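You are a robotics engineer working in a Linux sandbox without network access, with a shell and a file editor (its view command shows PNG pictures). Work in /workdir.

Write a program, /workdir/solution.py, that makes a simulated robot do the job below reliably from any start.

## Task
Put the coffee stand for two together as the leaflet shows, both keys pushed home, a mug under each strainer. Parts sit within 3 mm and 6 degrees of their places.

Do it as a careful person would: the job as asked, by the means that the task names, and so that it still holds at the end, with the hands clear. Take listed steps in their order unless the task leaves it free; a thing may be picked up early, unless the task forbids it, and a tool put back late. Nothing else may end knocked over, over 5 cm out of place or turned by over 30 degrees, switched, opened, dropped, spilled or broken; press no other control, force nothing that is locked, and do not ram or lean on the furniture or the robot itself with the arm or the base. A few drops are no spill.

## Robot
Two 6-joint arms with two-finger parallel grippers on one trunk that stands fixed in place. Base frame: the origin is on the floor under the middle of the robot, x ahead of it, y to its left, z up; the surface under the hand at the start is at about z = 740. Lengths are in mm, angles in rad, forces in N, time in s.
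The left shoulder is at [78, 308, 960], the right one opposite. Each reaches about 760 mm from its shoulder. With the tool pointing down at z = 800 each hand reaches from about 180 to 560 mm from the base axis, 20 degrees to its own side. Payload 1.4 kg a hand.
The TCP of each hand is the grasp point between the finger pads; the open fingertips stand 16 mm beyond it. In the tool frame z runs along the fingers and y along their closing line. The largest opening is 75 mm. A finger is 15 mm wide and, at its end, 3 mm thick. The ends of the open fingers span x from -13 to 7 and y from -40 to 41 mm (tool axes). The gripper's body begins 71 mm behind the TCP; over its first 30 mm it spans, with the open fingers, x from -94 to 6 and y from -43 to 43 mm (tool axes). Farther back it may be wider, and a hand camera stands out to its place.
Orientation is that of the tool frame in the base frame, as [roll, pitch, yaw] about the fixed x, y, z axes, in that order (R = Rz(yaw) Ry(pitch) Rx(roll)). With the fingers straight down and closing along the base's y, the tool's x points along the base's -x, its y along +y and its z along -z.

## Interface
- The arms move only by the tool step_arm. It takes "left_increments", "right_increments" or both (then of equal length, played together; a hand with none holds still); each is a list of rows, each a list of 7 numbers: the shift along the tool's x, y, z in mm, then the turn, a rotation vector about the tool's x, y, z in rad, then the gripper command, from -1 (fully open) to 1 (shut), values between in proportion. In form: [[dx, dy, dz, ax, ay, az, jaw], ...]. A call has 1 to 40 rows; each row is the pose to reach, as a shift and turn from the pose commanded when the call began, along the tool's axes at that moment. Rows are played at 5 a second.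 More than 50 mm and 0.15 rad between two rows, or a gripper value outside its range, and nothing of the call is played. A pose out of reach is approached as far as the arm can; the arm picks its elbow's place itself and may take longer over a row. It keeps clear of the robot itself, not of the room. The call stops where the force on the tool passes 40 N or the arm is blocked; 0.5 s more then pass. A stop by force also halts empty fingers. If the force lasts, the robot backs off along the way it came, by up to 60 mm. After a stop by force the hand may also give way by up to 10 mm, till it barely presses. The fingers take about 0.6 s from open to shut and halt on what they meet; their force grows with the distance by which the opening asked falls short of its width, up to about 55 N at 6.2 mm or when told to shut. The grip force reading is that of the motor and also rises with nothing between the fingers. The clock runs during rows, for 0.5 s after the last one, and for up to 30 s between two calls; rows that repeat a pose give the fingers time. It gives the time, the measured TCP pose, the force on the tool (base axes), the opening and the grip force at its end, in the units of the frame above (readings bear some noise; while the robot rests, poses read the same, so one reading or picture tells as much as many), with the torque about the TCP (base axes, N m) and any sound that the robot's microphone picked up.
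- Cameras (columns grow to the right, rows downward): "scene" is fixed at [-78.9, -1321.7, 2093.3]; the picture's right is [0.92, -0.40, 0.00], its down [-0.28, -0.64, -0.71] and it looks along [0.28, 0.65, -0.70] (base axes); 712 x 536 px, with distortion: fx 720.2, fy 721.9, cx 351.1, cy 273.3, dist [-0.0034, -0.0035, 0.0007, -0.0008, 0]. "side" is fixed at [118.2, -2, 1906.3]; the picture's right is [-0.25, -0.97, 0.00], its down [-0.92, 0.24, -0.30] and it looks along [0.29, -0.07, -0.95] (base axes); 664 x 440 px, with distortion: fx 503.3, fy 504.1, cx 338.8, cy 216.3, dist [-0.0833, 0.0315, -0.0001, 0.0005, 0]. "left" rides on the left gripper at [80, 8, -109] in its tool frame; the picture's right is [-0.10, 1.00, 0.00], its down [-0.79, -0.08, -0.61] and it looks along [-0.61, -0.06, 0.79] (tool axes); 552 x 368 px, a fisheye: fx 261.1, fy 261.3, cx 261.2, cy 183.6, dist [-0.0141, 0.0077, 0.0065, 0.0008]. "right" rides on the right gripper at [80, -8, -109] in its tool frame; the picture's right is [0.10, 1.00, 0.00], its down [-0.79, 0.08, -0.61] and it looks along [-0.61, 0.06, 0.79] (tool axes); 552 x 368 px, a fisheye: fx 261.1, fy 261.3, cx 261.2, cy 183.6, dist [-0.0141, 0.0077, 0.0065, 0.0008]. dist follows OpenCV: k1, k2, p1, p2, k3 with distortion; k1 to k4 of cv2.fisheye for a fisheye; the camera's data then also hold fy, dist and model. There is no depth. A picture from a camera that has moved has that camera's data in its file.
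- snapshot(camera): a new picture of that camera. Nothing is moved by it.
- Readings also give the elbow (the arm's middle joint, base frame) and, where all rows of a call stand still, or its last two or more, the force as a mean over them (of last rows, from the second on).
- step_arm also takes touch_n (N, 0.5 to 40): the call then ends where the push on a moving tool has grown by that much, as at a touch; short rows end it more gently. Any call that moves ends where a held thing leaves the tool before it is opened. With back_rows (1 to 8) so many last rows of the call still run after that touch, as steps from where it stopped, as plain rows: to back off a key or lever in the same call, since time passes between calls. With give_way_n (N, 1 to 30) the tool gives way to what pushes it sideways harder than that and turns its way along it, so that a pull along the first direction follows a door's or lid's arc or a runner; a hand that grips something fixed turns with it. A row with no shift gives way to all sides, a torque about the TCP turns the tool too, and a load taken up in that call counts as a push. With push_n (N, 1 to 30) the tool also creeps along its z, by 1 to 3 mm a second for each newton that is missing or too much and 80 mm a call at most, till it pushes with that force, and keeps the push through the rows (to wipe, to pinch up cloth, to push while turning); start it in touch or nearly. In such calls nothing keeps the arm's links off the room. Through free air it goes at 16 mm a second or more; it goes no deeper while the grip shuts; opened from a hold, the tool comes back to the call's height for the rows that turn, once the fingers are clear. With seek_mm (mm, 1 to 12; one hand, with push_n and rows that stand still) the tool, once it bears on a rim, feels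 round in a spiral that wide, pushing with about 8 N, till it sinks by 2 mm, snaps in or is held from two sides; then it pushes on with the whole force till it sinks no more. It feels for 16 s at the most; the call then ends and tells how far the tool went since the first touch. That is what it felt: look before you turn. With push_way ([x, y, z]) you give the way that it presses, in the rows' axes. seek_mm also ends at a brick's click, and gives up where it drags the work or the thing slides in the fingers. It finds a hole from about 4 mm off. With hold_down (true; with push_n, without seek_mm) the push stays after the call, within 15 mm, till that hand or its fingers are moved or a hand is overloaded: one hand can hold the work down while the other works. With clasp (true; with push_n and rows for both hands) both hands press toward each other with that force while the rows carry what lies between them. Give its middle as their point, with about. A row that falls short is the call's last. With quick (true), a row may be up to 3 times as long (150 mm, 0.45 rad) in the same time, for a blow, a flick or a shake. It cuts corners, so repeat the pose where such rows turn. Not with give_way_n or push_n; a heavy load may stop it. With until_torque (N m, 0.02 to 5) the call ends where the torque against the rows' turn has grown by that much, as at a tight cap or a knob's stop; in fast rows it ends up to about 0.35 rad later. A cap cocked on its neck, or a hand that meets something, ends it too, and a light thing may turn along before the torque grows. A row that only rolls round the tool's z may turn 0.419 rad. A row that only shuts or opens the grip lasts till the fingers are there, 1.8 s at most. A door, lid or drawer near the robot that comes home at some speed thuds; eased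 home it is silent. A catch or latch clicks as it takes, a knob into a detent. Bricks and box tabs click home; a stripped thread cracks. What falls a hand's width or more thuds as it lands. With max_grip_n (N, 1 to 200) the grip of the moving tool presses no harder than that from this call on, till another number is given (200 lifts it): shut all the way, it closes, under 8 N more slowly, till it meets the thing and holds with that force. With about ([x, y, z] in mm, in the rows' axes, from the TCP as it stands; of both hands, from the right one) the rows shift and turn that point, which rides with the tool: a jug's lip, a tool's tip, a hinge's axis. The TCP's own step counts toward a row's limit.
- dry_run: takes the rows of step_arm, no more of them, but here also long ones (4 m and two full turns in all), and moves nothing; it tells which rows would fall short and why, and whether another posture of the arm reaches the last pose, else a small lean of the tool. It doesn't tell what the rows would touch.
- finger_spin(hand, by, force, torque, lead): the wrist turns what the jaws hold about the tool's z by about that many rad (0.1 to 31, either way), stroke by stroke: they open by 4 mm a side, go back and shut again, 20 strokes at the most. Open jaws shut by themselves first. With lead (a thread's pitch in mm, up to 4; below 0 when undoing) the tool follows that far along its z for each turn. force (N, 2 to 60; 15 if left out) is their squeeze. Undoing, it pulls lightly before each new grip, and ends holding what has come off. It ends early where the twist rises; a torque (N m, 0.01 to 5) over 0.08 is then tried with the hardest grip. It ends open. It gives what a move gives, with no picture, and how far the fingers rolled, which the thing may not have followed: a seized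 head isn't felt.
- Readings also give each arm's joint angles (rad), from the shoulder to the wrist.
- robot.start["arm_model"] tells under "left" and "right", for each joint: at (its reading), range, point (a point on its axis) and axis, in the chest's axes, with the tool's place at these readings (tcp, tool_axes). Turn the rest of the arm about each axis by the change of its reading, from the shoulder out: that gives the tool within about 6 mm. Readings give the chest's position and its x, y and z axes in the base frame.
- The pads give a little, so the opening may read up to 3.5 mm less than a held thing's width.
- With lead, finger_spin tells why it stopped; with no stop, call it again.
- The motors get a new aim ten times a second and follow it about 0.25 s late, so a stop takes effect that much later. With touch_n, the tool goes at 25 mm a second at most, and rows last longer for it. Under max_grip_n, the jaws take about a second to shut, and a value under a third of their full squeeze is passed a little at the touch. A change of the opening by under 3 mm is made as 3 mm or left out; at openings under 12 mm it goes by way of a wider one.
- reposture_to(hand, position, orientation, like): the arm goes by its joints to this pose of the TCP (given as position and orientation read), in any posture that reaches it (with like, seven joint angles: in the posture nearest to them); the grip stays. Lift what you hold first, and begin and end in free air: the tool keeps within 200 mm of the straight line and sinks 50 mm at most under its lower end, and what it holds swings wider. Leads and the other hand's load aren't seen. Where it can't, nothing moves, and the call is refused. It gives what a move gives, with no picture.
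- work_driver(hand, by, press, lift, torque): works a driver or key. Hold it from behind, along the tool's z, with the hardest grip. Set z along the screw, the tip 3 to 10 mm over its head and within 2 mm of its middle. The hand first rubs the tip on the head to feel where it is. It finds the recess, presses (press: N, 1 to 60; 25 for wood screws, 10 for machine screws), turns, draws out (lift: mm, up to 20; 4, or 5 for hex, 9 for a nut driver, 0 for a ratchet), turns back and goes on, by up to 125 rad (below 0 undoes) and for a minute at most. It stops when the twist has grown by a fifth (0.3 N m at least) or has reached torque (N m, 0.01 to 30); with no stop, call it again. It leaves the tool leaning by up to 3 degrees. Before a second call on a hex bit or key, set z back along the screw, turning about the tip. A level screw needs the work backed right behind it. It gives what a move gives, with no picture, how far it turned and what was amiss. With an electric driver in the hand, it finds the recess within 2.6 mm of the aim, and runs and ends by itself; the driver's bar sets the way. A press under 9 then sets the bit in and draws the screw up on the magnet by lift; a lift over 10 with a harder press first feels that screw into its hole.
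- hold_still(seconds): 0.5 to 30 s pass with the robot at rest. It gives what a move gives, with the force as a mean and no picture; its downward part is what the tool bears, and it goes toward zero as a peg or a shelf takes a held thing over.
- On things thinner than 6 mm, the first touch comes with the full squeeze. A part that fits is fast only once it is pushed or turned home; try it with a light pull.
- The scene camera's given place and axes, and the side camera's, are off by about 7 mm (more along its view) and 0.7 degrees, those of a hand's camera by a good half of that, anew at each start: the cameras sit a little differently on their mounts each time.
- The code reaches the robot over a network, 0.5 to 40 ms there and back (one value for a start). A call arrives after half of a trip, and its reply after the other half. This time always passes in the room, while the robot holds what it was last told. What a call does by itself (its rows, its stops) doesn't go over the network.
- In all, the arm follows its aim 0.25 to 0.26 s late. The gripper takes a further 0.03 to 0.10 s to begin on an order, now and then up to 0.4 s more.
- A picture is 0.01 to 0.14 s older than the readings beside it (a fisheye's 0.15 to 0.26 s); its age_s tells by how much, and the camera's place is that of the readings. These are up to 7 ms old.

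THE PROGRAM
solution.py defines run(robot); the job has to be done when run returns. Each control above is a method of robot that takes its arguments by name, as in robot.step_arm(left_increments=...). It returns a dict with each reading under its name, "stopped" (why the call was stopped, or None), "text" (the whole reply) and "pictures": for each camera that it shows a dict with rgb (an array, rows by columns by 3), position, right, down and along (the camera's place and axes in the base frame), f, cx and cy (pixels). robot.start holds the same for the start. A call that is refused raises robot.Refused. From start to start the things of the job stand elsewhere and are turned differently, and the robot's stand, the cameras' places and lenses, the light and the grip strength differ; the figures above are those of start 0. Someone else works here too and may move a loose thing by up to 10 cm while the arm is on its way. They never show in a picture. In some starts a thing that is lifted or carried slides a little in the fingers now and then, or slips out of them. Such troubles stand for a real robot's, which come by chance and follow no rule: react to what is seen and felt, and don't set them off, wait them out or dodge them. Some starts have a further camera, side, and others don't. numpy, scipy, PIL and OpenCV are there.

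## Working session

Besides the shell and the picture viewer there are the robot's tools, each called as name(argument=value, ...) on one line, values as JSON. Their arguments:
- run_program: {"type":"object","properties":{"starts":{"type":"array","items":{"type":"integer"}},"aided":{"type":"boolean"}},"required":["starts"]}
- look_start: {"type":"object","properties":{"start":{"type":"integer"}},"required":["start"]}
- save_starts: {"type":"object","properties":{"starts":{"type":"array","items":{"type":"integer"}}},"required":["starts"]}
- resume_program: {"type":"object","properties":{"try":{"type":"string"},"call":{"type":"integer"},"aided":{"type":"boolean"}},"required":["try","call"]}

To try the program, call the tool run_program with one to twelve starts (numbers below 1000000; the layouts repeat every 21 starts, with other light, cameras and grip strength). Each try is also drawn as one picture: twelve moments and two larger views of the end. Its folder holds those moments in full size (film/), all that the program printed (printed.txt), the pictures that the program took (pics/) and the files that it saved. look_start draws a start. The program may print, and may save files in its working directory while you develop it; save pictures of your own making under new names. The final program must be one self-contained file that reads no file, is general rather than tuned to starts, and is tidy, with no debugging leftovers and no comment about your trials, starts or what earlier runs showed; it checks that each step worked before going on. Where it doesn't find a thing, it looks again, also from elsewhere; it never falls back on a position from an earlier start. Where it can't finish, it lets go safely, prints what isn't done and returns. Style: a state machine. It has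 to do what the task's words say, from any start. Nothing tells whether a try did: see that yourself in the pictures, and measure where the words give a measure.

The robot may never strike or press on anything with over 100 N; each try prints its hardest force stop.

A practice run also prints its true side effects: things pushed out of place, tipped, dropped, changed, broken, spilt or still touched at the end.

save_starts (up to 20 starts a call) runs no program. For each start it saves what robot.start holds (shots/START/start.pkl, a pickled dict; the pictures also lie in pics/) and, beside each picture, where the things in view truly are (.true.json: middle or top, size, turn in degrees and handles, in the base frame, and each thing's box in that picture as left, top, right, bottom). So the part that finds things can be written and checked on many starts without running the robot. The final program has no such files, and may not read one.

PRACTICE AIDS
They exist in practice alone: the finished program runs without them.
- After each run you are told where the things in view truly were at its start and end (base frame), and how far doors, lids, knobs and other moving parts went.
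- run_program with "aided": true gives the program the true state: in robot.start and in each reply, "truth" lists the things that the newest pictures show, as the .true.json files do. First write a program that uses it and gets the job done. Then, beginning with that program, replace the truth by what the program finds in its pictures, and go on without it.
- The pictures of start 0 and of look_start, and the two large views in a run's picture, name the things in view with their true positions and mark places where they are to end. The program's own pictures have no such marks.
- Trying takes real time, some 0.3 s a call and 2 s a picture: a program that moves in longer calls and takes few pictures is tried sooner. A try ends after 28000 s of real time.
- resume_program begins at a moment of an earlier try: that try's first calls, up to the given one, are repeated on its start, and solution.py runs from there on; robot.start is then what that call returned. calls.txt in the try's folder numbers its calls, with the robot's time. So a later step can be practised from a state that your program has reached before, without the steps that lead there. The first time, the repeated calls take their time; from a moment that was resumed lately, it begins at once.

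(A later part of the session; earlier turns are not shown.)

```bash
cd /workdir; cat src/e_world.py src/f_parts.py
```

```text
# ---------------------------------------------------------------------------------------------------- world

class Thing:
    """A part of the stand or a fixture. Its status: missing, fixed, loose, held or fitted."""

    def __init__(self, name, shape, belief):
        self.name, self.shape, self.kind, self.status = name, shape, KINDS.get(name), "missing"
        self.frame, self.confirmed, self.looks = Frame(belief, pose(), np.zeros(6)), False, 0
        self.hints = []  # poses near which it may well be when it is missing

    def put(self, status, local, sigmas, parent=None):
        self.status = status
        self.frame.put(local, sigmas, parent, self.shape.middle)

    @property
    def pose(self):
        return self.frame.pose

    @property
    def points(self):
        return carry(self.pose, self.shape.skin[:, :3])

    def lose(self, *hints):
        self.hints, self.status = list(hints), "missing"


class Limb:
    """What is known of one arm: its linkage, its camera, its fingers and what they hold."""

    def __init__(self, belief, hand, reply):
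        self.hand, self.held, self.grasp = hand, None, None
        self.linkage = Linkage(belief, hand, np.zeros(6))
        self.fingers = [Thing("finger", shape, belief) for shape in FINGERS]
        self.read(reply)
        mount = inverse(self.reading) @ camera_pose(reply["pictures"][hand])
        self.camera = Frame(belief, mount, spread((3.5, 2.5, 4.5), 0.4), self.linkage)

    def read(self, reply):
        axes = Rotation.from_euler("xyz", reply[self.hand + "_orientation"]).as_matrix()
        self.reading = pose(reply[self.hand + "_position"], axes)
        self.gap = reply[self.hand + "_finger_gap"]
        self.force = np.array(reply[self.hand + "_contact_force"])
        self.linkage.moved_to(backward(self.hand, self.reading)[0])
        for side, finger in zip(SIDES, self.fingers):
            finger.put("fixed", shift(y=side * self.gap / 2), spread(0.15, 0.1), self.linkage)

    @property
    def pose(self):
        return self.linkage.pose

    def unload(self):
        self.held, self.linkage.load = None, (0.0, np.zeros(3))

    def hand_and_load(self):
        load = [place_balls(self.held.frame.local, self.held.shape.skin)] if self.held else []
        return loft(hand_balls(self.hand, self.gap), *load)

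    def balls(self):
        linkage = self.linkage
        return place_balls(linkage.stance, arm_balls(self.hand, linkage.true_angles, hand_balls(self.hand, self.gap)))


GOOD_FIT = 0.45
WITHIN_REACH = np.any([length(PLAN - waist[:2]) < 840 for waist in WAIST.values()], 0)
FIT_FLOOR = np.diag(spread(0.2, 0.15) ** 2)


class World:
    """The things and the arms as they are believed to be, and how pictures correct that."""

    def __init__(self, reply):
        self.belief = Belief()
        self.limbs = {hand: Limb(self.belief, hand, reply) for hand in HANDS}
        self.cameras = {hand: limb.camera for hand, limb in self.limbs.items()}
        for name, picture in reply["pictures"].items():
            if name not in HANDS:
                self.cameras[name] = Frame(self.belief, camera_pose(picture), spread((4, 4, 7), 0.5))
        self.table, self.used = np.zeros((2, *PLAN.shape[:2]), np.uint8)  # its top, and where the things came
        self.things, self.still = [], False

    def read(self, reply):
        self.still = False
        for limb in self.limbs.values():
            limb.read(reply)

    def add(self, name, shape):
        self.things.append(Thing(name, shape, self.belief))
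        return self.things[-1]

    def present(self):
        return [thing for thing in self.things if thing.status != "missing"]

    def named(self, name):
        return [thing for thing in self.things if thing.name == name]

    def holder(self, part):
        return next((limb for limb in self.limbs.values() if limb.held is part), None)

    def add_fixtures(self):
        """Turns the base's frame to the back, and adds the rests that the board, crest and strainers came on."""
        base, crest, strainers = self.named("base")[0], self.named("crest")[0], self.named("strainer")
        if (base.pose[:3, 3] - [60, 0, 0]) @ base.pose[:3, Y] < 0:
            base.frame.rename(turn(Z, 180))
        base.status = self.named("leaflet")[0].status = "fixed"
        fill(self.used, loft(*[thing.points for thing in self.present()]), 1)
        self.add("battens", BATTENS).put("fixed", pose(), np.zeros(6), base.frame)
        first, second = (part.pose[:3, 3] for part in strainers)
        rack = pose((first + second) / 2 - [0, 0, 27], rotation(Z, np.arctan2(*(second - first)[1::-1])))
        for name, shape, placed, parts in (("rack", RACK, rack, strainers), ("holder", HOLDER, crest.pose @ shift(z=-4), [crest])):
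            fixture = self.add(name, shape)
            fixture.put("fixed", placed, spread((4, 4, 0.5), (0.2, 0.2, 1.5)))
            for part in parts:
                part.put("loose", inverse(placed) @ part.pose, spread((1.5, 1.5, 0.5), (1, 1, 3)), fixture.frame)

    def guess_strainer(self):
        """The strainers come side by side, so the one that is found tells where to look for the other."""
        for found, other in itertools.permutations(self.named("strainer")):
            if found.status == "loose" and other.status == "missing" and not self.named("rack"):
                other.hints = list(found.pose @ shift(ENDS * 95))

    def hold(self, limb, part, grasp):
        """Notes that a hand has shut on a part, which lines that up with the pads."""
        if self.holder(part):
            self.holder(part).unload()
        astray = to_twist(inverse(limb.pose) @ part.pose @ grasp.tools)
        local = from_twist(astray * [1, 0, 1, 0, 1, 0]) @ inverse(grasp.tools)
        limb.held, limb.grasp, limb.linkage.load = part, grasp, (part.kind.mass, carry(local, [part.shape.middle])[0])
        part.put("held", local, spread(0.5, 1.5), limb.linkage)

    def loosen(self, part, share=1.0):
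        """Allows for a part's having slid or turned between the pads."""
        part.frame.shake(share * spread((3, 0.7, 3), (2, 5, 2)), inverse(part.frame.local)[:3, 3])

    def in_plain_sight(self, view, thing):
        """Whether most of a thing's outline should show in a view."""
        relative = inverse(view.frame.pose) @ thing.pose
        outline = thing.shape.edges[facing(thing.shape.edges, relative)[0]]
        shown = visible_edges(view, thing.shape, relative, self.blockers(view.frame)(thing), 0.05)
        return facing(shown, relative)[0].sum() > 0.5 * len(outline)

    def judge(self, view, thing, fit):
        """Confirms a loose thing that fits from near by. One that doesn't fit is doubted, and then given up."""
        close = view.fisheye and apart(thing.pose, view.frame.pose)[0] < 330 + thing.shape.radius
        if fit.quality < GOOD_FIT:
            if (close or not view.fisheye) and thing.kind and self.in_plain_sight(view, thing):
                if close or not thing.confirmed:
                    thing.lose(thing.pose)
                thing.confirmed, thing.looks = False, 0
        elif close and not thing.confirmed and fit.points > 20:
            if merit(view, thing.shape, thing.pose, fit, self.blockers(view.frame)(thing), 1) < 0.25:
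                thing.lose()
            else:
                thing.confirmed = not thing.kind or self.turn_right(view, thing) > 4

    def lift(self, part):
        """How far a part has to rise to be clear of what it rests on or in."""
        raised = part.status == "loose" and part.name == "board" and part.pose[Z, 3] > TABLE + 100
        return 55 if raised else {"strainer": 88, "crest": 30}.get(part.name, 24)

    def stops(self, part):
        """Where a part can be put down for a while: a strainer in the rack, others on free spots of the table."""
        others = [thing for thing in self.present() if thing is not part and thing.status != "held"]
        if part.name == "strainer":
            stops = flat(self.named("rack")[0].pose @ shift(ENDS * 47.5, 0, 27)[:, None] @ ALL_ROUND)
            scene = Scene([thing for thing in others if thing.name != "rack"])
            return stops[scene.clearance(place_balls(stops, part.shape.skin)).min(1) > 4]
        if part.name == "crest":
            return flat(pose())[:0]
        free = self.table & cv2.dilate(self.used, np.ones((35, 35)))
        for corners in [carry(thing.pose, thing.shape.corners) for thing in others] + TRUNK.solids:
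            fill(free, corners, 0)
        room = cv2.distanceTransform(free, cv2.DIST_L2, 5) * CELL
        rest = part.kind.rests[0]
        rest = shift(*-carry(rest, [part.shape.middle])[0, :2]) @ rest
        near = np.min([length(PLAN - waist[:2]) for waist in WAIST.values()], 0) < 540
        spots = RANDOM.permutation(PLAN[(room > 40) & near])[:8000]
        stops = shift(*spots.T, TABLE) @ turn(Z, RANDOM.uniform(0, 360, len(spots))) @ rest
        rows, columns = cells(carry(stops, part.shape.skin[::3, :3])).T
        return stops[room[rows, columns].min(0) > 28][:260]

    def blockers(self, camera):
        """Everything that can hide something from a camera frame, as a function of the thing that is looked at."""
        solids, balls = self.present(), []
        extra = []
        for limb in self.limbs.values():
            if camera is limb.camera:
                solids += limb.fingers
                extra.append((PALM, limb.pose))
                balls.append(limb.balls()[-14:-3])
            else:
                balls.append(limb.balls() + [0, 0, 0, 3])
        placed = {thing: (thing.shape, thing.pose) for thing in solids}
        return lambda target: Blockers([item for thing, item in placed.items() if thing is not target] + extra,
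                                       loft(*balls))

    def relative(self, view, thing):
        """A thing's pose in the camera's frame, and how a twist of it there depends on the belief."""
        placed = thing.pose
        rows = adjoint(inverse(placed)) @ (thing.frame.jacobian() - view.frame.jacobian())
        return inverse(view.frame.pose) @ placed, rows

    def observe(self, view, things):
        """Fits these things to a picture and learns from it. Gives the fits of those that should show."""
        before = self.belief.mean.copy(), self.belief.covariance.copy()
        for _ in range(3):
            blockers, camera = self.blockers(view.frame), inverse(view.frame.pose)
            shown = {thing: visible_edges(view, thing.shape, camera @ thing.pose, blockers(thing), 3)
                     for thing in things}
            shown = {thing: edges for thing, edges in sorted(shown.items(), key=lambda item: -len(item[1]))
                     if len(edges) >= 12}
            resting = {thing: edges for thing, edges in shown.items() if thing.status != "held"}
            guessed = self.align(view, resting)
            blockers = self.blockers(view.frame)
            fits = {thing: self.measure(view, thing, blockers(thing)) for thing in shown}
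            agreeing = sum(fits[thing].points for thing in resting if fits[thing].quality > GOOD_FIT)
            if not guessed or agreeing > 0.5 * sum(map(len, resting.values())):
                return fits
            self.belief.mean, self.belief.covariance = (values.copy() for values in before)
        blockers = self.blockers(view.frame)
        return {thing: self.measure(view, thing, blockers(thing)) for thing in shown if thing not in resting}

    def align(self, view, shown):
        """Where the camera's pose is still rough, matches all things at once. Tells whether it did."""
        if not shown:
            return False
        anchor = min(shown, key=lambda thing: np.trace(self.belief.about(self.relative(view, thing)[1])[:3, :3]))
        relative, rows = self.relative(view, anchor)
        edges = Edges.joined([edges.moved(inverse(anchor.pose) @ thing.pose) for thing, edges in shown.items()])
        rates, covariance = pixel_rates(view, edges.points, relative).reshape(-1, 6), self.belief.about(rows)
        normal = rates.T @ rates / len(edges)
        if np.trace(normal @ covariance) < 4 ** 2:
            return False
        self.belief.learn(rows, normal, normal @ search(view, edges, relative, covariance), FIT_FLOOR)
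        return True

    def measure(self, view, thing, blockers):
        relative, rows = self.relative(view, thing)
        covariance = self.belief.about(rows) + FIT_FLOOR
        start = search(view, visible_edges(view, thing.shape, relative, blockers, 3), relative, covariance)
        fit = fit_edges(view, thing.shape, relative, covariance, blockers, start)
        if fit.quality > GOOD_FIT:
            self.belief.learn(rows, fit.information, fit.pull, FIT_FLOOR)
        return fit

    def map_table(self, view):
        """Adds what the view shows of the table's top, within the arms' reach, to the plan of it."""
        wood = (view.from_above(view.likeness["table"], TABLE) > 0.45) & WITHIN_REACH
        wood = cv2.morphologyEx(np.uint8(wood), cv2.MORPH_OPEN, np.ones((9, 9))) | self.table
        if wood.any():
            self.table = cv2.fillConvexPoly(wood, cv2.convexHull(cv2.findNonZero(wood)), 1)

    def unexplained(self, view):
        """The pixels that no known thing accounts for."""
        mask = np.ones(view.rgb.shape[:2], np.uint8)
        solids = [carry(thing.pose, corners) for thing in self.present()
                  for corners in thing.shape.solids[:thing.shape.clear]]
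        for limb in self.limbs.values():
            if view.frame is limb.camera:
                solids += [carry(finger.pose, corners) for finger in limb.fingers for corners in finger.shape.solids]
            else:
                solids += [row[:3] + (row[3] + 10) * np.r_[np.eye(3), -np.eye(3)] for row in limb.balls()]
        for corners in solids + TRUNK.solids * (not view.fisheye):
            pixels = view.pixels(carry(inverse(view.frame.pose), corners))
            if view.shows(pixels).any():
                cv2.fillConvexPoly(mask, cv2.convexHull(pixels.round().astype(np.int32)), 0)
        return mask

    def find(self, view, thing, rests, least):
        """Searches a picture for a missing thing, and takes it as found where a sighting has the least merit."""
        shape, blockers, mask = thing.shape, self.blockers(view.frame)(thing), self.unexplained(view)
        play = spread((5, 5, 5), (1, 1, 6)) if thing.name in ("board", "leaflet") else spread((5, 5, 0.4), (0.2, 0.2, 6))
        best = least, None, None, None
        for placed in sightings(view, shape, rests, self.table, mask):
            placed, fit = settle(view, shape, placed, play, blockers)
            if fit.quality > GOOD_FIT:
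                worth = merit(view, shape, placed, fit, blockers, mask) * grounding(view, shape, placed, blockers)
                best = max(best, (worth, placed, fit, play * [12, 12, 1, 1, 1, 1]), key=lambda entry: entry[0])
        for hint in thing.hints if view.fisheye else ():
            placed, fit = settle(view, shape, hint, spread((7, 7, 3), (4, 4, 8)), blockers)
            if fit.quality > GOOD_FIT and fit.points > 30 and not self.taken(thing, placed):
                worth = 0.8 * merit(view, shape, placed, fit, blockers, 1)
                best = max(best, (worth, placed, fit, spread((9, 9, 3), 4)), key=lambda entry: entry[0])
        _, placed, fit, sigmas = best
        if fit:
            thing.put("loose", placed, sigmas)
            self.belief.learn(self.relative(view, thing)[1], fit.information, np.zeros(6), FIT_FLOOR)
            thing.confirmed, thing.looks = False, 0

    def taken(self, thing, placed):
        """Whether another thing of the same kind is known to be at a pose."""
        return any(other.name == thing.name and apart(other.pose, placed)[0] < 15 for other in self.present())

    def turn_right(self, view, thing, trust=0):
        """Turns a thing to that one of its lookalike poses which a picture bears out best. Tells by how much."""
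        blockers, turns = self.blockers(view.frame)(thing), thing.kind.lookalikes
        support = np.r_[trust, np.zeros(len(turns) - 1)]
        for index, placed in enumerate(inverse(view.frame.pose) @ thing.pose @ turns):
            edges = visible_edges(view, thing.shape, placed, blockers, 0.3)
            pixels, normals, steps = view.project(edges, placed)
            support[index] += steps @ (view.pick(view.edge_map(3), view.direction(normals), pixels) - 0.4)
        best = support.argmax()
        if apart(turns[best], pose())[1] > 7:
            frame = thing.frame
            thing.put(thing.status, frame.local @ turns[best], spread((3, 3, 1), (0.5, 0.5, 4)), frame.parent)
            self.measure(view, thing, blockers)
        return support[best] - support[apart(turns[best], turns)[1] > 20].max(initial=-np.inf)


def settle(view, shape, placed, sigmas, blockers):
    """Fits a shape near a pose, without learning from it."""
    relative, covariance = inverse(view.frame.pose) @ placed, pivoted(placed, shape.middle, sigmas)
    start = search(view, visible_edges(view, shape, relative, blockers, 3), relative, covariance)
    fit = fit_edges(view, shape, relative, covariance, blockers, start)
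    return placed @ from_twist(fit.twist), fit


def merit(view, shape, placed, fit, blockers, unexplained):
    """How strongly a view bears out a fitted shape, by its edges and its colour."""
    camera, points = view.frame.pose, carry(placed, shape.body)
    pixels = view.pixels(carry(inverse(camera), points))
    seen = view.shows(pixels) & ~blockers.hide(camera[:3, 3], points)
    if not seen.any():
        return 0
    colour = view.pick((view.likeness[shape.colour] * unexplained)[None], 0, pixels[seen]).mean()
    return np.sqrt(seen.mean()) * fit.quality * min(1, colour / 0.6)


def grounding(view, shape, placed, blockers):
    """How much of the table's colour shows round a shape's outline."""
    relative = inverse(view.frame.pose) @ placed
    edges = visible_edges(view, shape, relative, blockers, 3)
    outline, normals, _ = view.project(edges[facing(edges, relative)[0]], relative)
    ground = view.likeness["table"] + view.likeness["teak"] * (shape is STRAINER)
    return min(1, 0.2 + view.pick(ground[None], 0, outline + 5 * normals).mean() / 0.35) if len(outline) else 0


# ---------------------------------------------------------------------------------------------------- parts

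@dataclass
class Grasps:
    """Poses of the tool in a part's frame. Each has the width that it holds, the opening to come with, a cost,
    and for each of the EXITS whether the open hand gets clear of the part that way."""
    tools: np.ndarray
    widths: np.ndarray
    openings: np.ndarray
    costs: np.ndarray
    exits: np.ndarray

    def __getitem__(self, chosen):
        return Grasps(*(values[chosen] for values in vars(self).values()))

    def __add__(self, other):
        return Grasps(*map(np.concatenate, zip(vars(self).values(), vars(other).values())))

    def __len__(self):
        return len(self.tools)


EXITS = np.array([rotation(Y, np.radians(angle))[:, Z] * -way for way in (58, 38) for angle in (0, 35, 70, -35)])


def pinches(frames, width, opening, cost=0.0, depths=(0,), tilts=np.arange(0, 360, 5)):
    """Grasps that close along the y axes of some frames, from all round, with their middles so far along the pads."""
    tilt, roll, depth = grid(tilts, (0, 180), depths)
    tools = flat(flat(frames)[:, None] @ (turn(Y, tilt) @ turn(Z, roll) @ shift(1.5, 0, -depth)))
    costs = np.add.outer(np.broadcast_to(cost, len(flat(frames))), 0.06 * (depth - min(depths))).ravel()
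    ones = np.ones(len(tools))
    return Grasps(tools, width * ones, opening * ones, costs, np.ones((len(tools), len(EXITS)), bool))


@dataclass(eq=False)
class Kind:
    """A kind of part."""
    name: str
    shape: Shape
    mass: float              # in kg
    rests: np.ndarray        # how it may lie over the table's top; the usual way comes first
    twins: np.ndarray        # the turns that leave it the same
    lookalikes: np.ndarray   # the turns that leave it nearly the same
    entry: tuple             # where it sets out for its seat, in its own frame
    engagement: float        # how far it still has to go when it meets the seat's rim
    candidates: Grasps
    snug: bool = False       # whether its seat guides it
    host: str = "base"       # the part that its seat goes by
    short: float = 0         # how far from home the fingers have to leave it

    @cached_property
    def grasps(self):
        """The candidates whose open hand can come in clear of the part."""
        def clear(grasps, offset, least):
            balls = place_balls(grasps.tools @ pose(offset), hand_balls("left", grasps.openings))
            room = self.shape.distance(balls[..., :3]) - balls[..., 3]
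            return (room.min(1) > least) & (room[:, len(FINGER_BALLS):].min(1) > 8)

        kept = []
        for some in np.array_split(np.arange(len(self.candidates)), len(self.candidates) // 500 + 1):
            grasps = self.candidates[some]
            grasps = grasps[clear(grasps, (0, 0, 0), 1.8)]
            for index, way in enumerate(EXITS):
                for share, least in ((1, 10), (0.2, 1.8), (0.5, 1.8)):
                    left = np.flatnonzero(grasps.exits[:, index])
                    grasps.exits[left, index] = clear(grasps[left], share * way, least)
            kept.append(grasps[grasps.exits.any(1)])
        return sum(kept[1:], kept[0])


ALL_ROUND = turn(Z, np.arange(0, 360, 15))
BOTH_WAYS = turn(Z, [0, 180])
CROSSWISE = turn(Z, 90)
FROM_ABOVE = np.arange(120, 241, 5)
POST_HOLDS = np.arange(40, 190, 24)
ENDS = np.array(SIDES)
SAME = pose()[None]
ANY_WAY = turn(Z, np.arange(0, 360, 5))
KINDS = {kind.name: kind for kind in (
    Kind("dish", DISH, 0.06, rests=SAME, twins=ALL_ROUND, lookalikes=SAME, entry=(0, 0, 22), engagement=5,
         candidates=pinches(shift(z=14) @ ALL_ROUND[:12], 70, 75, 0, (8, 11))
         + pinches(ALL_ROUND @ shift(0, 33, 13), 4, 26, 1.5, (10,), FROM_ABOVE)),
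    Kind("mug", MUG, 0.08, rests=SAME, twins=SAME, lookalikes=ANY_WAY, entry=(0, 0, 30), engagement=12,
         candidates=pinches(shift(z=[38, 50])[:, None] @ ALL_ROUND[:12], 56, 74)
         + pinches(ALL_ROUND @ shift(0, 26.5, 56), 4, 26, 1.5, (6,), FROM_ABOVE)),
    Kind("post", POST, 0.12, rests=shift(z=9) @ turn(Y, [-90]), twins=BOTH_WAYS,
         lookalikes=shift(z=[0, 215, 234]) @ turn(X, [0, 180, 180]), entry=(0, 0, 36), engagement=20,
         candidates=pinches(shift(z=POST_HOLDS), 50, 68, np.abs(POST_HOLDS - 112) / 120, (10, 13))
         + pinches(shift(z=POST_HOLDS) @ CROSSWISE, 18, 45, np.abs(POST_HOLDS - 112) / 120), snug=True),
    Kind("board", BOARD, 0.18, rests=shift(z=[0, 12]), twins=SAME, lookalikes=BOTH_WAYS, entry=(0, 0, 55), engagement=39,
         candidates=pinches(shift(z=7) @ CROSSWISE, 40, 60, 0, (4, 8, 13))
         + pinches(shift(ENDS * 125.5, 0, 7) @ CROSSWISE, 65, 75, 1.5, (4, 8, 13))
         + pinches(shift(*grid(ENDS * CUP_X, ENDS * 46, [7])), 18, 42, 1.5, (4, 8, 13)), snug=True),
    Kind("key", KEY, 0.01, rests=SAME, twins=SAME, lookalikes=BOTH_WAYS, entry=(-26, 0, 0), engagement=12,
         candidates=pinches(shift([-16, -20], 0, 12), 18, 36, [0, 0.2], (6, 10))
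         + pinches(shift(-16, 0, 12) @ turn(Z, [-42, 42]), 24, 42, 1.5, (6, 10))
         + pinches(shift(z=5) @ CROSSWISE, 48, 66, 2, (12, 14))
         + pinches(shift(4, 0, 7), 8, 28, 0.7, (10, 13)), snug=True, host="post", short=20),
    Kind("crest", CREST, 0.02, rests=shift(z=[4]), twins=BOTH_WAYS, lookalikes=SAME, entry=(0, 0, 30), engagement=16,
         candidates=pinches(shift([0, -20, 20, -32, 32], 0, [54, 48, 48, 34, 34]), 8, 30, [0, 0.2, 0.2, 0.5, 0.5], (0, 7)),
         snug=True, host="board"),
    Kind("strainer", STRAINER, 0.03, rests=shift(z=[27]), twins=SAME, lookalikes=ANY_WAY, entry=(0, 0, 88), engagement=40,
         candidates=pinches(shift(0, [-60, -72], 84)[:, None] @ turn(Y, np.arange(0, 180, 10)) @ CROSSWISE, 12, 36, 0,
                            (6,), np.arange(0, 360, 10)), host="board"))}

# In the frame of a key's seat: pinches of its head against the tenon, with the fingertips just over its blade.
# They begin wide open and farther out, so that the inner finger stays by the tenon while the outer one pushes.
KEY_PINCHES = pinches(shift(-10, 0, 21) @ CROSSWISE, 28, 46, 0, (10.5,), np.arange(100, 261, 10))
KEY_PINCHES.costs += 2 * (1 + KEY_PINCHES.tools[:, Z, Z])
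KEY_REACHES = replace(KEY_PINCHES, tools=shift(-17.5) @ KEY_PINCHES.tools, openings=np.full(len(KEY_PINCHES), 75.0))

# The leaflet's steps: each part's seat in the frame of the base, whose y axis points to the back.
FOOT, SHELF = 13.0, 222.0
STEPS = (
    ("dish", shift(ENDS * CUP_X, 0, 28)),
    ("mug", shift(ENDS * CUP_X, 0, 32) @ turn(Z, -90)),
    ("post", shift(ENDS * POST_X, 0, FOOT)),
    ("board", shift(z=[SHELF - 14])),
    ("key", BOTH_WAYS @ shift(2 - POST_X, 0, SHELF)),
    ("crest", shift(0, [CREST_Y], SHELF - 16)),
    ("strainer", shift(ENDS * CUP_X, 0, SHELF - 75)))
```

```bash
cd /workdir; cat src/c_belief.py src/d_view.py; cat dev/mk.sh dev/lib.py
```

```text
# ------------------------------------------------------------------------------------------ what is believed

class Belief:
    """A Kalman filter over small corrections to poses and to the arms' joint readings."""

    def __init__(self):
        self.mean, self.covariance = np.zeros(0), np.zeros((0, 0))

    def claim(self, sigmas):
        slots = np.arange(len(sigmas)) + len(self.mean)
        self.mean, self.covariance = np.pad(self.mean, (0, len(slots))), np.pad(self.covariance, (0, len(slots)))
        self.covariance[slots, slots] = np.square(sigmas)
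        return slots

    def fade(self, slots, kept, covariance):
        """Keeps only a share of what is known about these slots; the rest is drawn anew."""
        self.mean[slots] *= kept
        self.covariance[slots] *= np.reshape(kept, (-1, 1))
        self.covariance[:, slots] *= kept
        self.covariance[np.ix_(slots, slots)] += (1 - np.square(kept)) * covariance

    def about(self, rows):
        return rows @ self.covariance @ rows.T

    def learn(self, rows, information, pull, floor):
        """Takes in a measurement of rows @ (truth - mean), in information form, that is no surer than floor."""
        link = self.covariance @ rows.T
        gain = link @ np.linalg.inv(np.eye(len(rows)) + information @ (rows @ link + floor))
        self.mean += gain @ pull
        self.covariance -= gain @ information @ link.T
        self.covariance = (self.covariance + self.covariance.T) / 2


def pivoted(placed, pivot, sigmas):
    """The covariance of a pose's twist, from sigmas that go by its parent's axes and turn it about its pivot."""
    change = adjoint(inverse(placed) @ pose(carry(placed, [pivot])[0]))
    return change @ np.diag(np.square(sigmas)) @ change.T


class Frame:
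    """An uncertain pose, relative to a parent or (with none) to the base frame."""

    def __init__(self, belief, local, sigmas, parent=None):
        self.belief, self.slots = belief, belief.claim(np.zeros(6))
        self.put(local, sigmas, parent)

    def put(self, local, sigmas, parent=None, pivot=(0, 0, 0)):
        self.anchor, self.parent = local, parent
        self.belief.fade(self.slots, 0.0, pivoted(local, pivot, sigmas))

    def shake(self, sigmas, pivot=(0, 0, 0)):
        """Allows for the frame's having moved a little."""
        self.belief.covariance[np.ix_(self.slots, self.slots)] += pivoted(self.local, pivot, sigmas)

    def rename(self, step):
        """Moves the frame within its thing, keeping what is known of it."""
        change = np.eye(len(self.belief.mean))
        change[np.ix_(self.slots, self.slots)] = adjoint(inverse(step))
        self.anchor, self.belief.mean[self.slots] = self.local @ step, 0
        self.belief.covariance = change @ self.belief.covariance @ change.T

    @property
    def local(self):
        return self.anchor @ from_twist(self.belief.mean[self.slots])

    @property
    def pose(self):
        return self.parent.pose @ self.local if self.parent else self.local

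    def jacobian(self):
        rows = self.parent.jacobian() if self.parent else np.zeros((6, len(self.belief.mean)))
        rows[:, self.slots] += adjoint(self.pose)
        return rows


class Linkage:
    """Where a tool truly is, given its readings: the arm's foot and joints are off, sag and have some play."""
    PLAY = np.radians([0.12, 0.12, 0.12, 0.2, 0.25, 0.25])

    def __init__(self, belief, hand, angles):
        self.belief, self.hand, self.angles = belief, hand, angles
        self.foot = Frame(belief, pose(WAIST[hand]), spread((9, 7, 5), 0.5))
        self.offset = belief.claim(np.radians([0.7, 0.7, 0.7, 2.5, 2.5, 2.5]))
        self.sag = belief.claim(np.radians([0.01, 0.1, 0.15, 0.6, 0.6, 0.6]))
        self.play = belief.claim(self.PLAY)
        belief.mean[self.sag] = np.radians([0, 0.05, 0.05, 0.8, 1.1, 0.5])
        self.load = (0.0, np.zeros(3))

    def moved_to(self, angles):
        travel = np.abs(angles - self.angles)
        self.belief.fade(self.play, np.exp(-(travel + travel.mean()) / 0.5), np.diag(self.PLAY ** 2))
        self.angles = angles

    def torques(self, angles):
        tool, points, directions = forward(self.hand, angles)
        return gravity_torques(points, directions, tool, (self.load[0], carry(tool, [self.load[1]])[0]))

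    def slack(self, angles):
        mean = self.belief.mean
        return mean[self.offset] + mean[self.play] + mean[self.sag] * self.torques(angles)

    @property
    def true_angles(self):
        return self.angles + self.slack(self.angles)

    @property
    def stance(self):
        return self.foot.pose @ pose(-WAIST[self.hand])

    @property
    def pose(self):
        return self.stance @ forward(self.hand, self.true_angles)[0]

    def reach(self, tools):
        """The true joint angles for these poses of the tool, and the room that their readings have to the limits."""
        return backward(self.hand, inverse(self.stance) @ tools, self.belief.mean[self.offset])

    def reading_at(self, angles):
        """The pose that is read, and to be commanded, where the joints truly have these angles."""
        return forward(self.hand, angles - self.slack(angles))[0]

    def jacobian(self):
        _, points, directions = forward(self.hand, self.true_angles)
        screws = adjoint(self.stance) @ np.c_[np.cross(points, directions), directions].T
        rows = self.foot.jacobian()
        rows[:, self.offset] = rows[:, self.play] = screws
        rows[:, self.sag] = screws * self.torques(self.angles)
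        return rows


# ------------------------------------------------------------------------------------------------- pictures

def camera_pose(picture):
    axes = np.array([picture["right"], picture["down"], picture["along"]], float).T
    return pose(picture["position"], Rotation.from_matrix(axes).as_matrix())


def opponent(rgb):
    """Brightness, red against green and green against blue."""
    return np.asarray(rgb, np.float32) @ np.float32([[1 / 3, 1, 0], [1 / 3, -1, 1], [1 / 3, 0, -1]])


CELL = 6
PLAN = np.stack(np.meshgrid(np.arange(-60, 1000, CELL), np.arange(-1000, 1000, CELL), indexing="ij"), -1)


def cells(points):
    """The row and column of the plan at which each point lies."""
    return np.int32(((points[..., :2] - PLAN[0, 0]) / CELL + 0.5).clip(0, np.subtract(PLAN.shape[:2], 1)))


def fill(plan, points, value):
    cv2.fillConvexPoly(plan, cv2.convexHull(cells(points)[:, ::-1].copy()), value)


class View:
    """A picture, with its lens and the frame of its camera."""
    DIRECTIONS = 8

    def __init__(self, picture, frame):
        self.rgb, self.frame = np.ascontiguousarray(picture["rgb"], np.uint8), frame
        self.fisheye = "fisheye" in str(picture.get("model"))
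        self.focus = np.array([picture["f"], picture.get("fy", picture["f"])])
        self.centre = np.array([picture["cx"], picture["cy"]])
        self.lens = np.r_[picture.get("dist", []), np.zeros(5)][:5]
        self.size = np.array(self.rgb.shape[1::-1])
        self.edge_maps = {}

    def pixels(self, points):
        """Where points, given in the camera's frame, show."""
        if self.fisheye:
            radius = np.maximum(np.hypot(points[..., X], points[..., Y]), 1e-6)
            angle = np.minimum(np.arctan2(radius, points[..., Z]), 1.5)
            bent = angle * np.polyval([*self.lens[3::-1], 1], angle ** 2)
            return points[..., :2] * (bent / radius)[..., None] * self.focus + self.centre
        k1, k2, p1, p2, k3 = self.lens
        x, y = np.moveaxis((points[..., :2] / np.maximum(points[..., 2:], 1)).clip(-1.2, 1.2), -1, 0)
        square = x * x + y * y
        gain = np.polyval([k3, k2, k1, 1], square)
        bent = [x * gain + 2 * p1 * x * y + p2 * (square + 2 * x * x),
                y * gain + 2 * p2 * x * y + p1 * (square + 2 * y * y)]
        return np.stack(bent, -1) * self.focus + self.centre

    def shows(self, pixels):
        inside = ((pixels > 4) & (pixels < self.size - 5)).all(-1)
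        return inside & (length((pixels - self.centre) / self.focus) < 1.05)

    def pick(self, maps, layer, pixels):
        columns, rows = np.moveaxis((pixels + 0.5).clip(0, self.size - 1).astype(np.int32), -1, 0)
        return maps[layer, rows, columns]

    @cached_property
    def smooth(self):
        return cv2.GaussianBlur(self.rgb.astype(np.float32), (0, 0), 0.6)

    def from_above(self, image, height):
        """An image of the picture's size, laid out over the plan of the table as it shows at this height."""
        pixels = self.pixels(carry(inverse(self.frame.pose), np.c_[PLAN.reshape(-1, 2), np.full(PLAN.size // 2, height)]))
        pixels[~self.shows(pixels)] = -9
        return cv2.remap(image, pixels.astype(np.float32).reshape(PLAN.shape), None, cv2.INTER_LINEAR)

    @cached_property
    def likeness(self):
        """For each colour, how likely each pixel is to be of it. The table's own colour serves as the measure."""
        shades = opponent(np.log(self.smooth + 8))
        samples, table = self.from_above(shades, TABLE).reshape(-1, 3), np.float32([4.6, 0.16, 0.31])
        for width in (0.14, 0.08, 0.05):
            near = length((samples - table) * [0.12, 1, 1]) < width
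            table = np.median(samples[near], 0) if near.sum() > 100 else table
        layers = []
        for glare, shade, scatter in COLOURS.values():
            scale = np.float32([0.35, scatter, scatter])
            offsets, line = (shades - table - np.float32(glare)) / scale, np.subtract(shade, glare, dtype="f") / scale
            offsets -= (offsets @ line / (line @ line)).clip(0, 1)[..., None] * line
            layers.append((1 + (offsets ** 2).sum(-1) / 4) ** -4)
        return dict(zip(COLOURS, layers / (np.sum(layers, 0) + 0.02)))

    def edge_map(self, reach):
        """For each direction, how clearly an edge that faces this way passes within reach of each pixel."""
        if reach not in self.edge_maps:
            kernel = np.ones((reach, reach))
            self.edge_maps[reach] = np.array([cv2.GaussianBlur(cv2.dilate(layer, kernel), (0, 0), reach / 2)
                                              for layer in self.edge_strengths])
        return self.edge_maps[reach]

    @cached_property
    def edge_strengths(self):
        shades = opponent(np.log(cv2.GaussianBlur(self.smooth, (0, 0), 0.8) + 25)) * np.float32([1, 1.6, 1.1])
        dx, dy = cv2.Sobel(shades, -1, 1, 0) / 8, cv2.Sobel(shades, -1, 0, 1) / 8
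        xx, xy, yy = (dx * dx).sum(2), (dx * dy).sum(2), (dy * dy).sum(2)
        layers = []
        for angle in np.arange(self.DIRECTIONS) * np.pi / self.DIRECTIONS:
            cos, sin = float(np.cos(angle)), float(np.sin(angle))
            across = np.maximum(xx * cos ** 2 + 2 * xy * cos * sin + yy * sin ** 2, 0)
            power = np.maximum(np.sqrt(across) - 1.5 * np.sqrt(np.maximum(xx + yy - across, 0)), 0) ** 2
            layers.append(power / (power + 0.035 ** 2))
        return layers

    def direction(self, normals):
        angle = np.arctan2(normals[..., Y], normals[..., X])
        return np.round(angle * self.DIRECTIONS / np.pi).astype(np.int32) % self.DIRECTIONS

    def nearest_edges(self, pixels, normals, sigma):
        """How far along each normal the likeliest edge lies, and how much it counts."""
        steps = np.arange(-2 * sigma - 2, 2 * sigma + 2.01, 0.5)
        sideways = np.multiply.outer([-1, 0, 1], normals[:, ::-1] * [1, -1])
        spots = (pixels + sideways)[:, :, None] + steps[:, None] * normals[:, None]
        profile = np.mean([cv2.remap(self.smooth, line.astype(np.float32), None, cv2.INTER_LINEAR,
                                     borderMode=cv2.BORDER_REPLICATE) for line in spots], 0)
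        change = profile[:, 2:] - profile[:, :-2]
        slope = length(opponent(change) * [1, 1.2, 1])
        contrast = length(opponent(change / (profile[:, 1:-1] + 25)) * [1, 1.6, 1.1])[:, 1:-1]
        before, here, after = slope[:, :-2], slope[:, 1:-1], slope[:, 2:]
        offsets = steps[2:-2] + (0.25 * (before - after) / np.minimum(before - 2 * here + after, -1e-6)).clip(-0.3, 0.3)
        weights = (here > before) * (here >= after) * contrast ** 2 / (contrast ** 2 + 0.06 ** 2)
        weights *= np.exp(-0.5 * (offsets / sigma) ** 2)
        best = np.arange(len(pixels)), weights.argmax(1)
        return offsets[best], weights[best]

    def project(self, edges, relative):
        """The pixels of edge points at these poses in the camera's frame, with the edges' outward normals."""
        pixels = self.pixels(carry(relative, edges.points))
        along = self.pixels(carry(relative, edges.points + edges.steps)) - pixels
        outward = self.pixels(carry(relative, edges.points + 0.3 * (edges.first + edges.second))) - pixels
        normals = unit(along[..., ::-1] * [1, -1])
        return pixels, normals * np.where((normals * outward).sum(-1) < 0, -1, 1)[..., None], length(along)


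def facing(edges, relative):
    """Which edge points are on the silhouette, and which on creases that face the camera."""
    sight = unit(inverse(relative)[..., None, :3, 3] - edges.points)
    first, second = (sight * edges.first).sum(-1), (sight * edges.second).sum(-1)
    return (first > 0) != (second > 0), (np.minimum(first, second) > 0.12) & ((edges.first * edges.second).sum(1) < 0.5)


class Blockers:
    """What may stand between a camera and a thing: shapes at their poses, and balls."""

    def __init__(self, shapes, balls):
        self.shapes, self.balls = shapes, balls

    def hide(self, eye, points):
        hidden = self.near_lines(eye, points, self.balls).any(1)
        for shape, placed in self.shapes:
            bound = np.c_[carry(placed, [shape.middle]), shape.radius + 1]
            near = np.flatnonzero(self.near_lines(eye, points, bound)[:, 0] & ~hidden)
            if len(near):
                into = inverse(placed)
                hidden[near] = shape.hides(carry(into, [eye])[0], carry(into, points[near]), 0.5)
        return hidden

    @staticmethod
    def near_lines(eye, points, balls):
        lines, centres = points - eye, balls[:, :3] - eye
        squares, products = (lines ** 2).sum(1)[:, None], lines @ centres.T
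        share = (products / squares).clip(0, 1)
        return (centres ** 2).sum(1) - 2 * share * products + share ** 2 * squares < balls[:, 3] ** 2


def visible_edges(view, shape, relative, blockers, spacing):
    """The edge points of a shape that show in the view, some pixels apart."""
    edges = shape.edges[np.logical_or(*facing(shape.edges, relative))]
    pixels, _, steps = view.project(edges, relative)
    run = np.cumsum(steps) / spacing
    edges = edges[view.shows(pixels) & (np.floor(run) > np.floor(run - steps / spacing))]
    edges = edges[~shape.hides(inverse(relative)[:3, 3], edges.points, -0.3)]
    camera = view.frame.pose
    return edges[~blockers.hide(camera[:3, 3], carry(camera @ relative, edges.points))]


def pixel_rates(view, points, relative):
    """How the points' pixels change with a twist of their frame."""
    placed = carry(relative, points)
    rates = np.stack([view.pixels(placed + 0.1 * axis) - view.pixels(placed) for axis in relative[:3, :3].T], 2) * 10
    return np.concatenate([rates, np.cross(points[:, None], rates)], 2)


def search(view, edges, relative, covariance):
    """The twist within the covariance that lays the edges best on the picture's, found from coarse to fine."""
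    if len(edges) < 8:
        return np.zeros(6)
    values, vectors = np.linalg.eigh(covariance)
    scale = vectors * np.sqrt(values.clip(0))
    edges = edges[::len(edges) // 110 + 1]
    stray = np.sqrt(np.mean((pixel_rates(view, edges.points, relative) @ scale) ** 2) * 12)
    seeds = np.zeros((1, 6))
    if stray < 1.2:
        return seeds[0]
    directions = view.direction(view.project(edges, relative)[1])
    weights = np.where(facing(edges, relative)[0], 1, 0.5)
    rounds = [(9, 1.2, int(min(8000, 20 * stray ** 2)))] * bool(stray > 5)
    for reach, width, count in rounds + [(5, min(1.2, 5 / stray), 900), (3, min(0.6, 2 / stray), 600)]:
        draws = seeds[np.arange(count) % len(seeds)] + RANDOM.normal(size=(count, 6)) * width
        pixels = view.pixels(carry(relative @ from_twist(draws @ scale.T), edges.points))
        found = np.where(view.shows(pixels), view.pick(view.edge_map(reach), directions, pixels), 0.2)
        scores = found @ weights / weights.sum() - 0.003 * (draws ** 2).sum(1)
        seeds = draws[np.argsort(-scores)[:30]]
    return scale @ seeds[0]


@dataclass
class Fit:
    """The likeliest twist of a thing, what the edges alone say of it, and how well and at how many points they fit."""
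    twist: np.ndarray
    information: np.ndarray
    pull: np.ndarray
    quality: float
    points: int


def fit_edges(view, shape, relative, covariance, blockers, twist):
    """Draws a shape's edges onto the picture's, by Gauss-Newton steps from a twist. Its outline may swell a bit."""
    prior = np.linalg.inv(covariance + np.diag(spread(0.05, 0.02) ** 2))
    blur = 0.3 * view.focus[0] / max(60, length(carry(relative, [shape.middle])[0]))
    for step, sigma in enumerate(np.hypot((2.5, 1.8, 1.3, 1.0, 1.0), blur)):
        placed = relative @ from_twist(twist)
        if step in (0, 3):
            edges = visible_edges(view, shape, placed, blockers, 3)
            silhouette = facing(edges, placed)[0]
        if len(edges) < 8:
            return Fit(twist, np.zeros((6, 6)), np.zeros(6), 0, len(edges))
        pixels, normals, _ = view.project(edges, placed)
        offsets, found = view.nearest_edges(pixels, normals, sigma)
        weights = found * np.where(silhouette, 1, 0.5) / sigma ** 2
        rows = np.c_[np.einsum("ni,nij->nj", normals, pixel_rates(view, edges.points, placed)), silhouette]
        normal, pull = rows.T @ (rows * weights[:, None]), rows.T @ (weights * offsets)
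        swell = normal[:6, 6] / (normal[6, 6] + 1 / (0.3 ** 2 + 2 * blur ** 2))
        information, pull = normal[:6, :6] - np.outer(swell, normal[6, :6]), pull[:6] - swell * pull[6]
        pull = pull + information @ twist
        twist = np.linalg.solve(information + prior, pull)
    return Fit(twist, information, pull, np.average(found, weights=np.where(silhouette, 1, 0.3)), len(edges))


def sightings(view, shape, rests, area, unexplained):
    """The likeliest poses, well apart, of a shape that rests in one of these ways within an area of the plan."""
    likeness = view.likeness[shape.colour] * unexplained
    stride = 1 + (shape.radius > 100) + (shape.radius > 200)
    too_wide, poses = np.ones([int(np.median(np.ptp(shape.solids[0], axis=0)) / CELL) + 5] * 2), []
    for rest in rests:
        middle = carry(rest, shape.body).mean(0)
        weight = cv2.morphologyEx(view.from_above(likeness, TABLE + middle[Z]), cv2.MORPH_TOPHAT, too_wide)
        weight = (cv2.GaussianBlur(weight, (0, 0), shape.radius / 3 / CELL) * area)[::stride, ::stride].ravel()
        spots = PLAN[::stride, ::stride].reshape(-1, 2)[np.argsort(-weight)[:min(1500 // len(rests), (weight > 0.06).sum())]]
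        turned = turn(Z, np.arange(0, 360, 6 if stride > 1 else 15)) @ shift(*-middle[:2]) @ rest
        poses.append(flat(shift(*spots.T, TABLE)[:, None] @ turned))
    poses = np.concatenate(poses)
    relative = inverse(view.frame.pose) @ poses
    colour = view.pick(likeness[None], 0, view.pixels(carry(relative, shape.body))).mean(1)
    best = np.argsort(-colour)[:min(3000, (colour > 0.15).sum())]
    if not len(best):
        return []
    edges = shape.edges[np.logical_or(*facing(shape.edges, relative[best[:300:10]])).any(0)]
    edges = edges[::len(edges) // 220 + 1]
    pixels, normals, steps = view.project(edges, relative[best])
    weights = facing(edges, relative[best])[0] * (steps + 1e-3)
    found = view.pick(view.edge_map(5), view.direction(normals), pixels)
    scores = colour[best] + 1.5 * (found * weights).sum(1) / (weights.sum(1) + 1e-9)
    left, chosen = poses[best[np.argsort(-scores)]], []
    while len(left) and len(chosen) < 8:
        chosen.append(left[0])
        distance, angle = apart(left[0] @ pose(shape.middle), left @ pose(shape.middle))
        left = left[(distance > 8 + shape.radius / 6) | (angle > 100)]
    return chosen

#!/bin/bash
# mk.sh final            -> solution.py without tail
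# mk.sh [python lines]   -> solution.py with dev tail; extra lines (RESUME=..., STOP_AT=...) or @file appended
cd /workdir; cat src/[a-y]_*.py > solution.py
if [ "$1" != final ]; then cat dev/tail.py >> solution.py
for a in "$@"; do if [[ $a == @* ]]; then cat "${a:1}" >> solution.py; else echo "$a" >> solution.py; fi; done; fi
python3 -c "import ast;ast.parse(open('/workdir/solution.py').read())"
import glob,json,pickle,time,sys,os
for _f in sorted(glob.glob('/workdir/src/[a-y]_*.py'))+['/workdir/dev/tail.py','/workdir/dev/common.py']: exec(compile(open(_f).read(),_f,'exec'))
```

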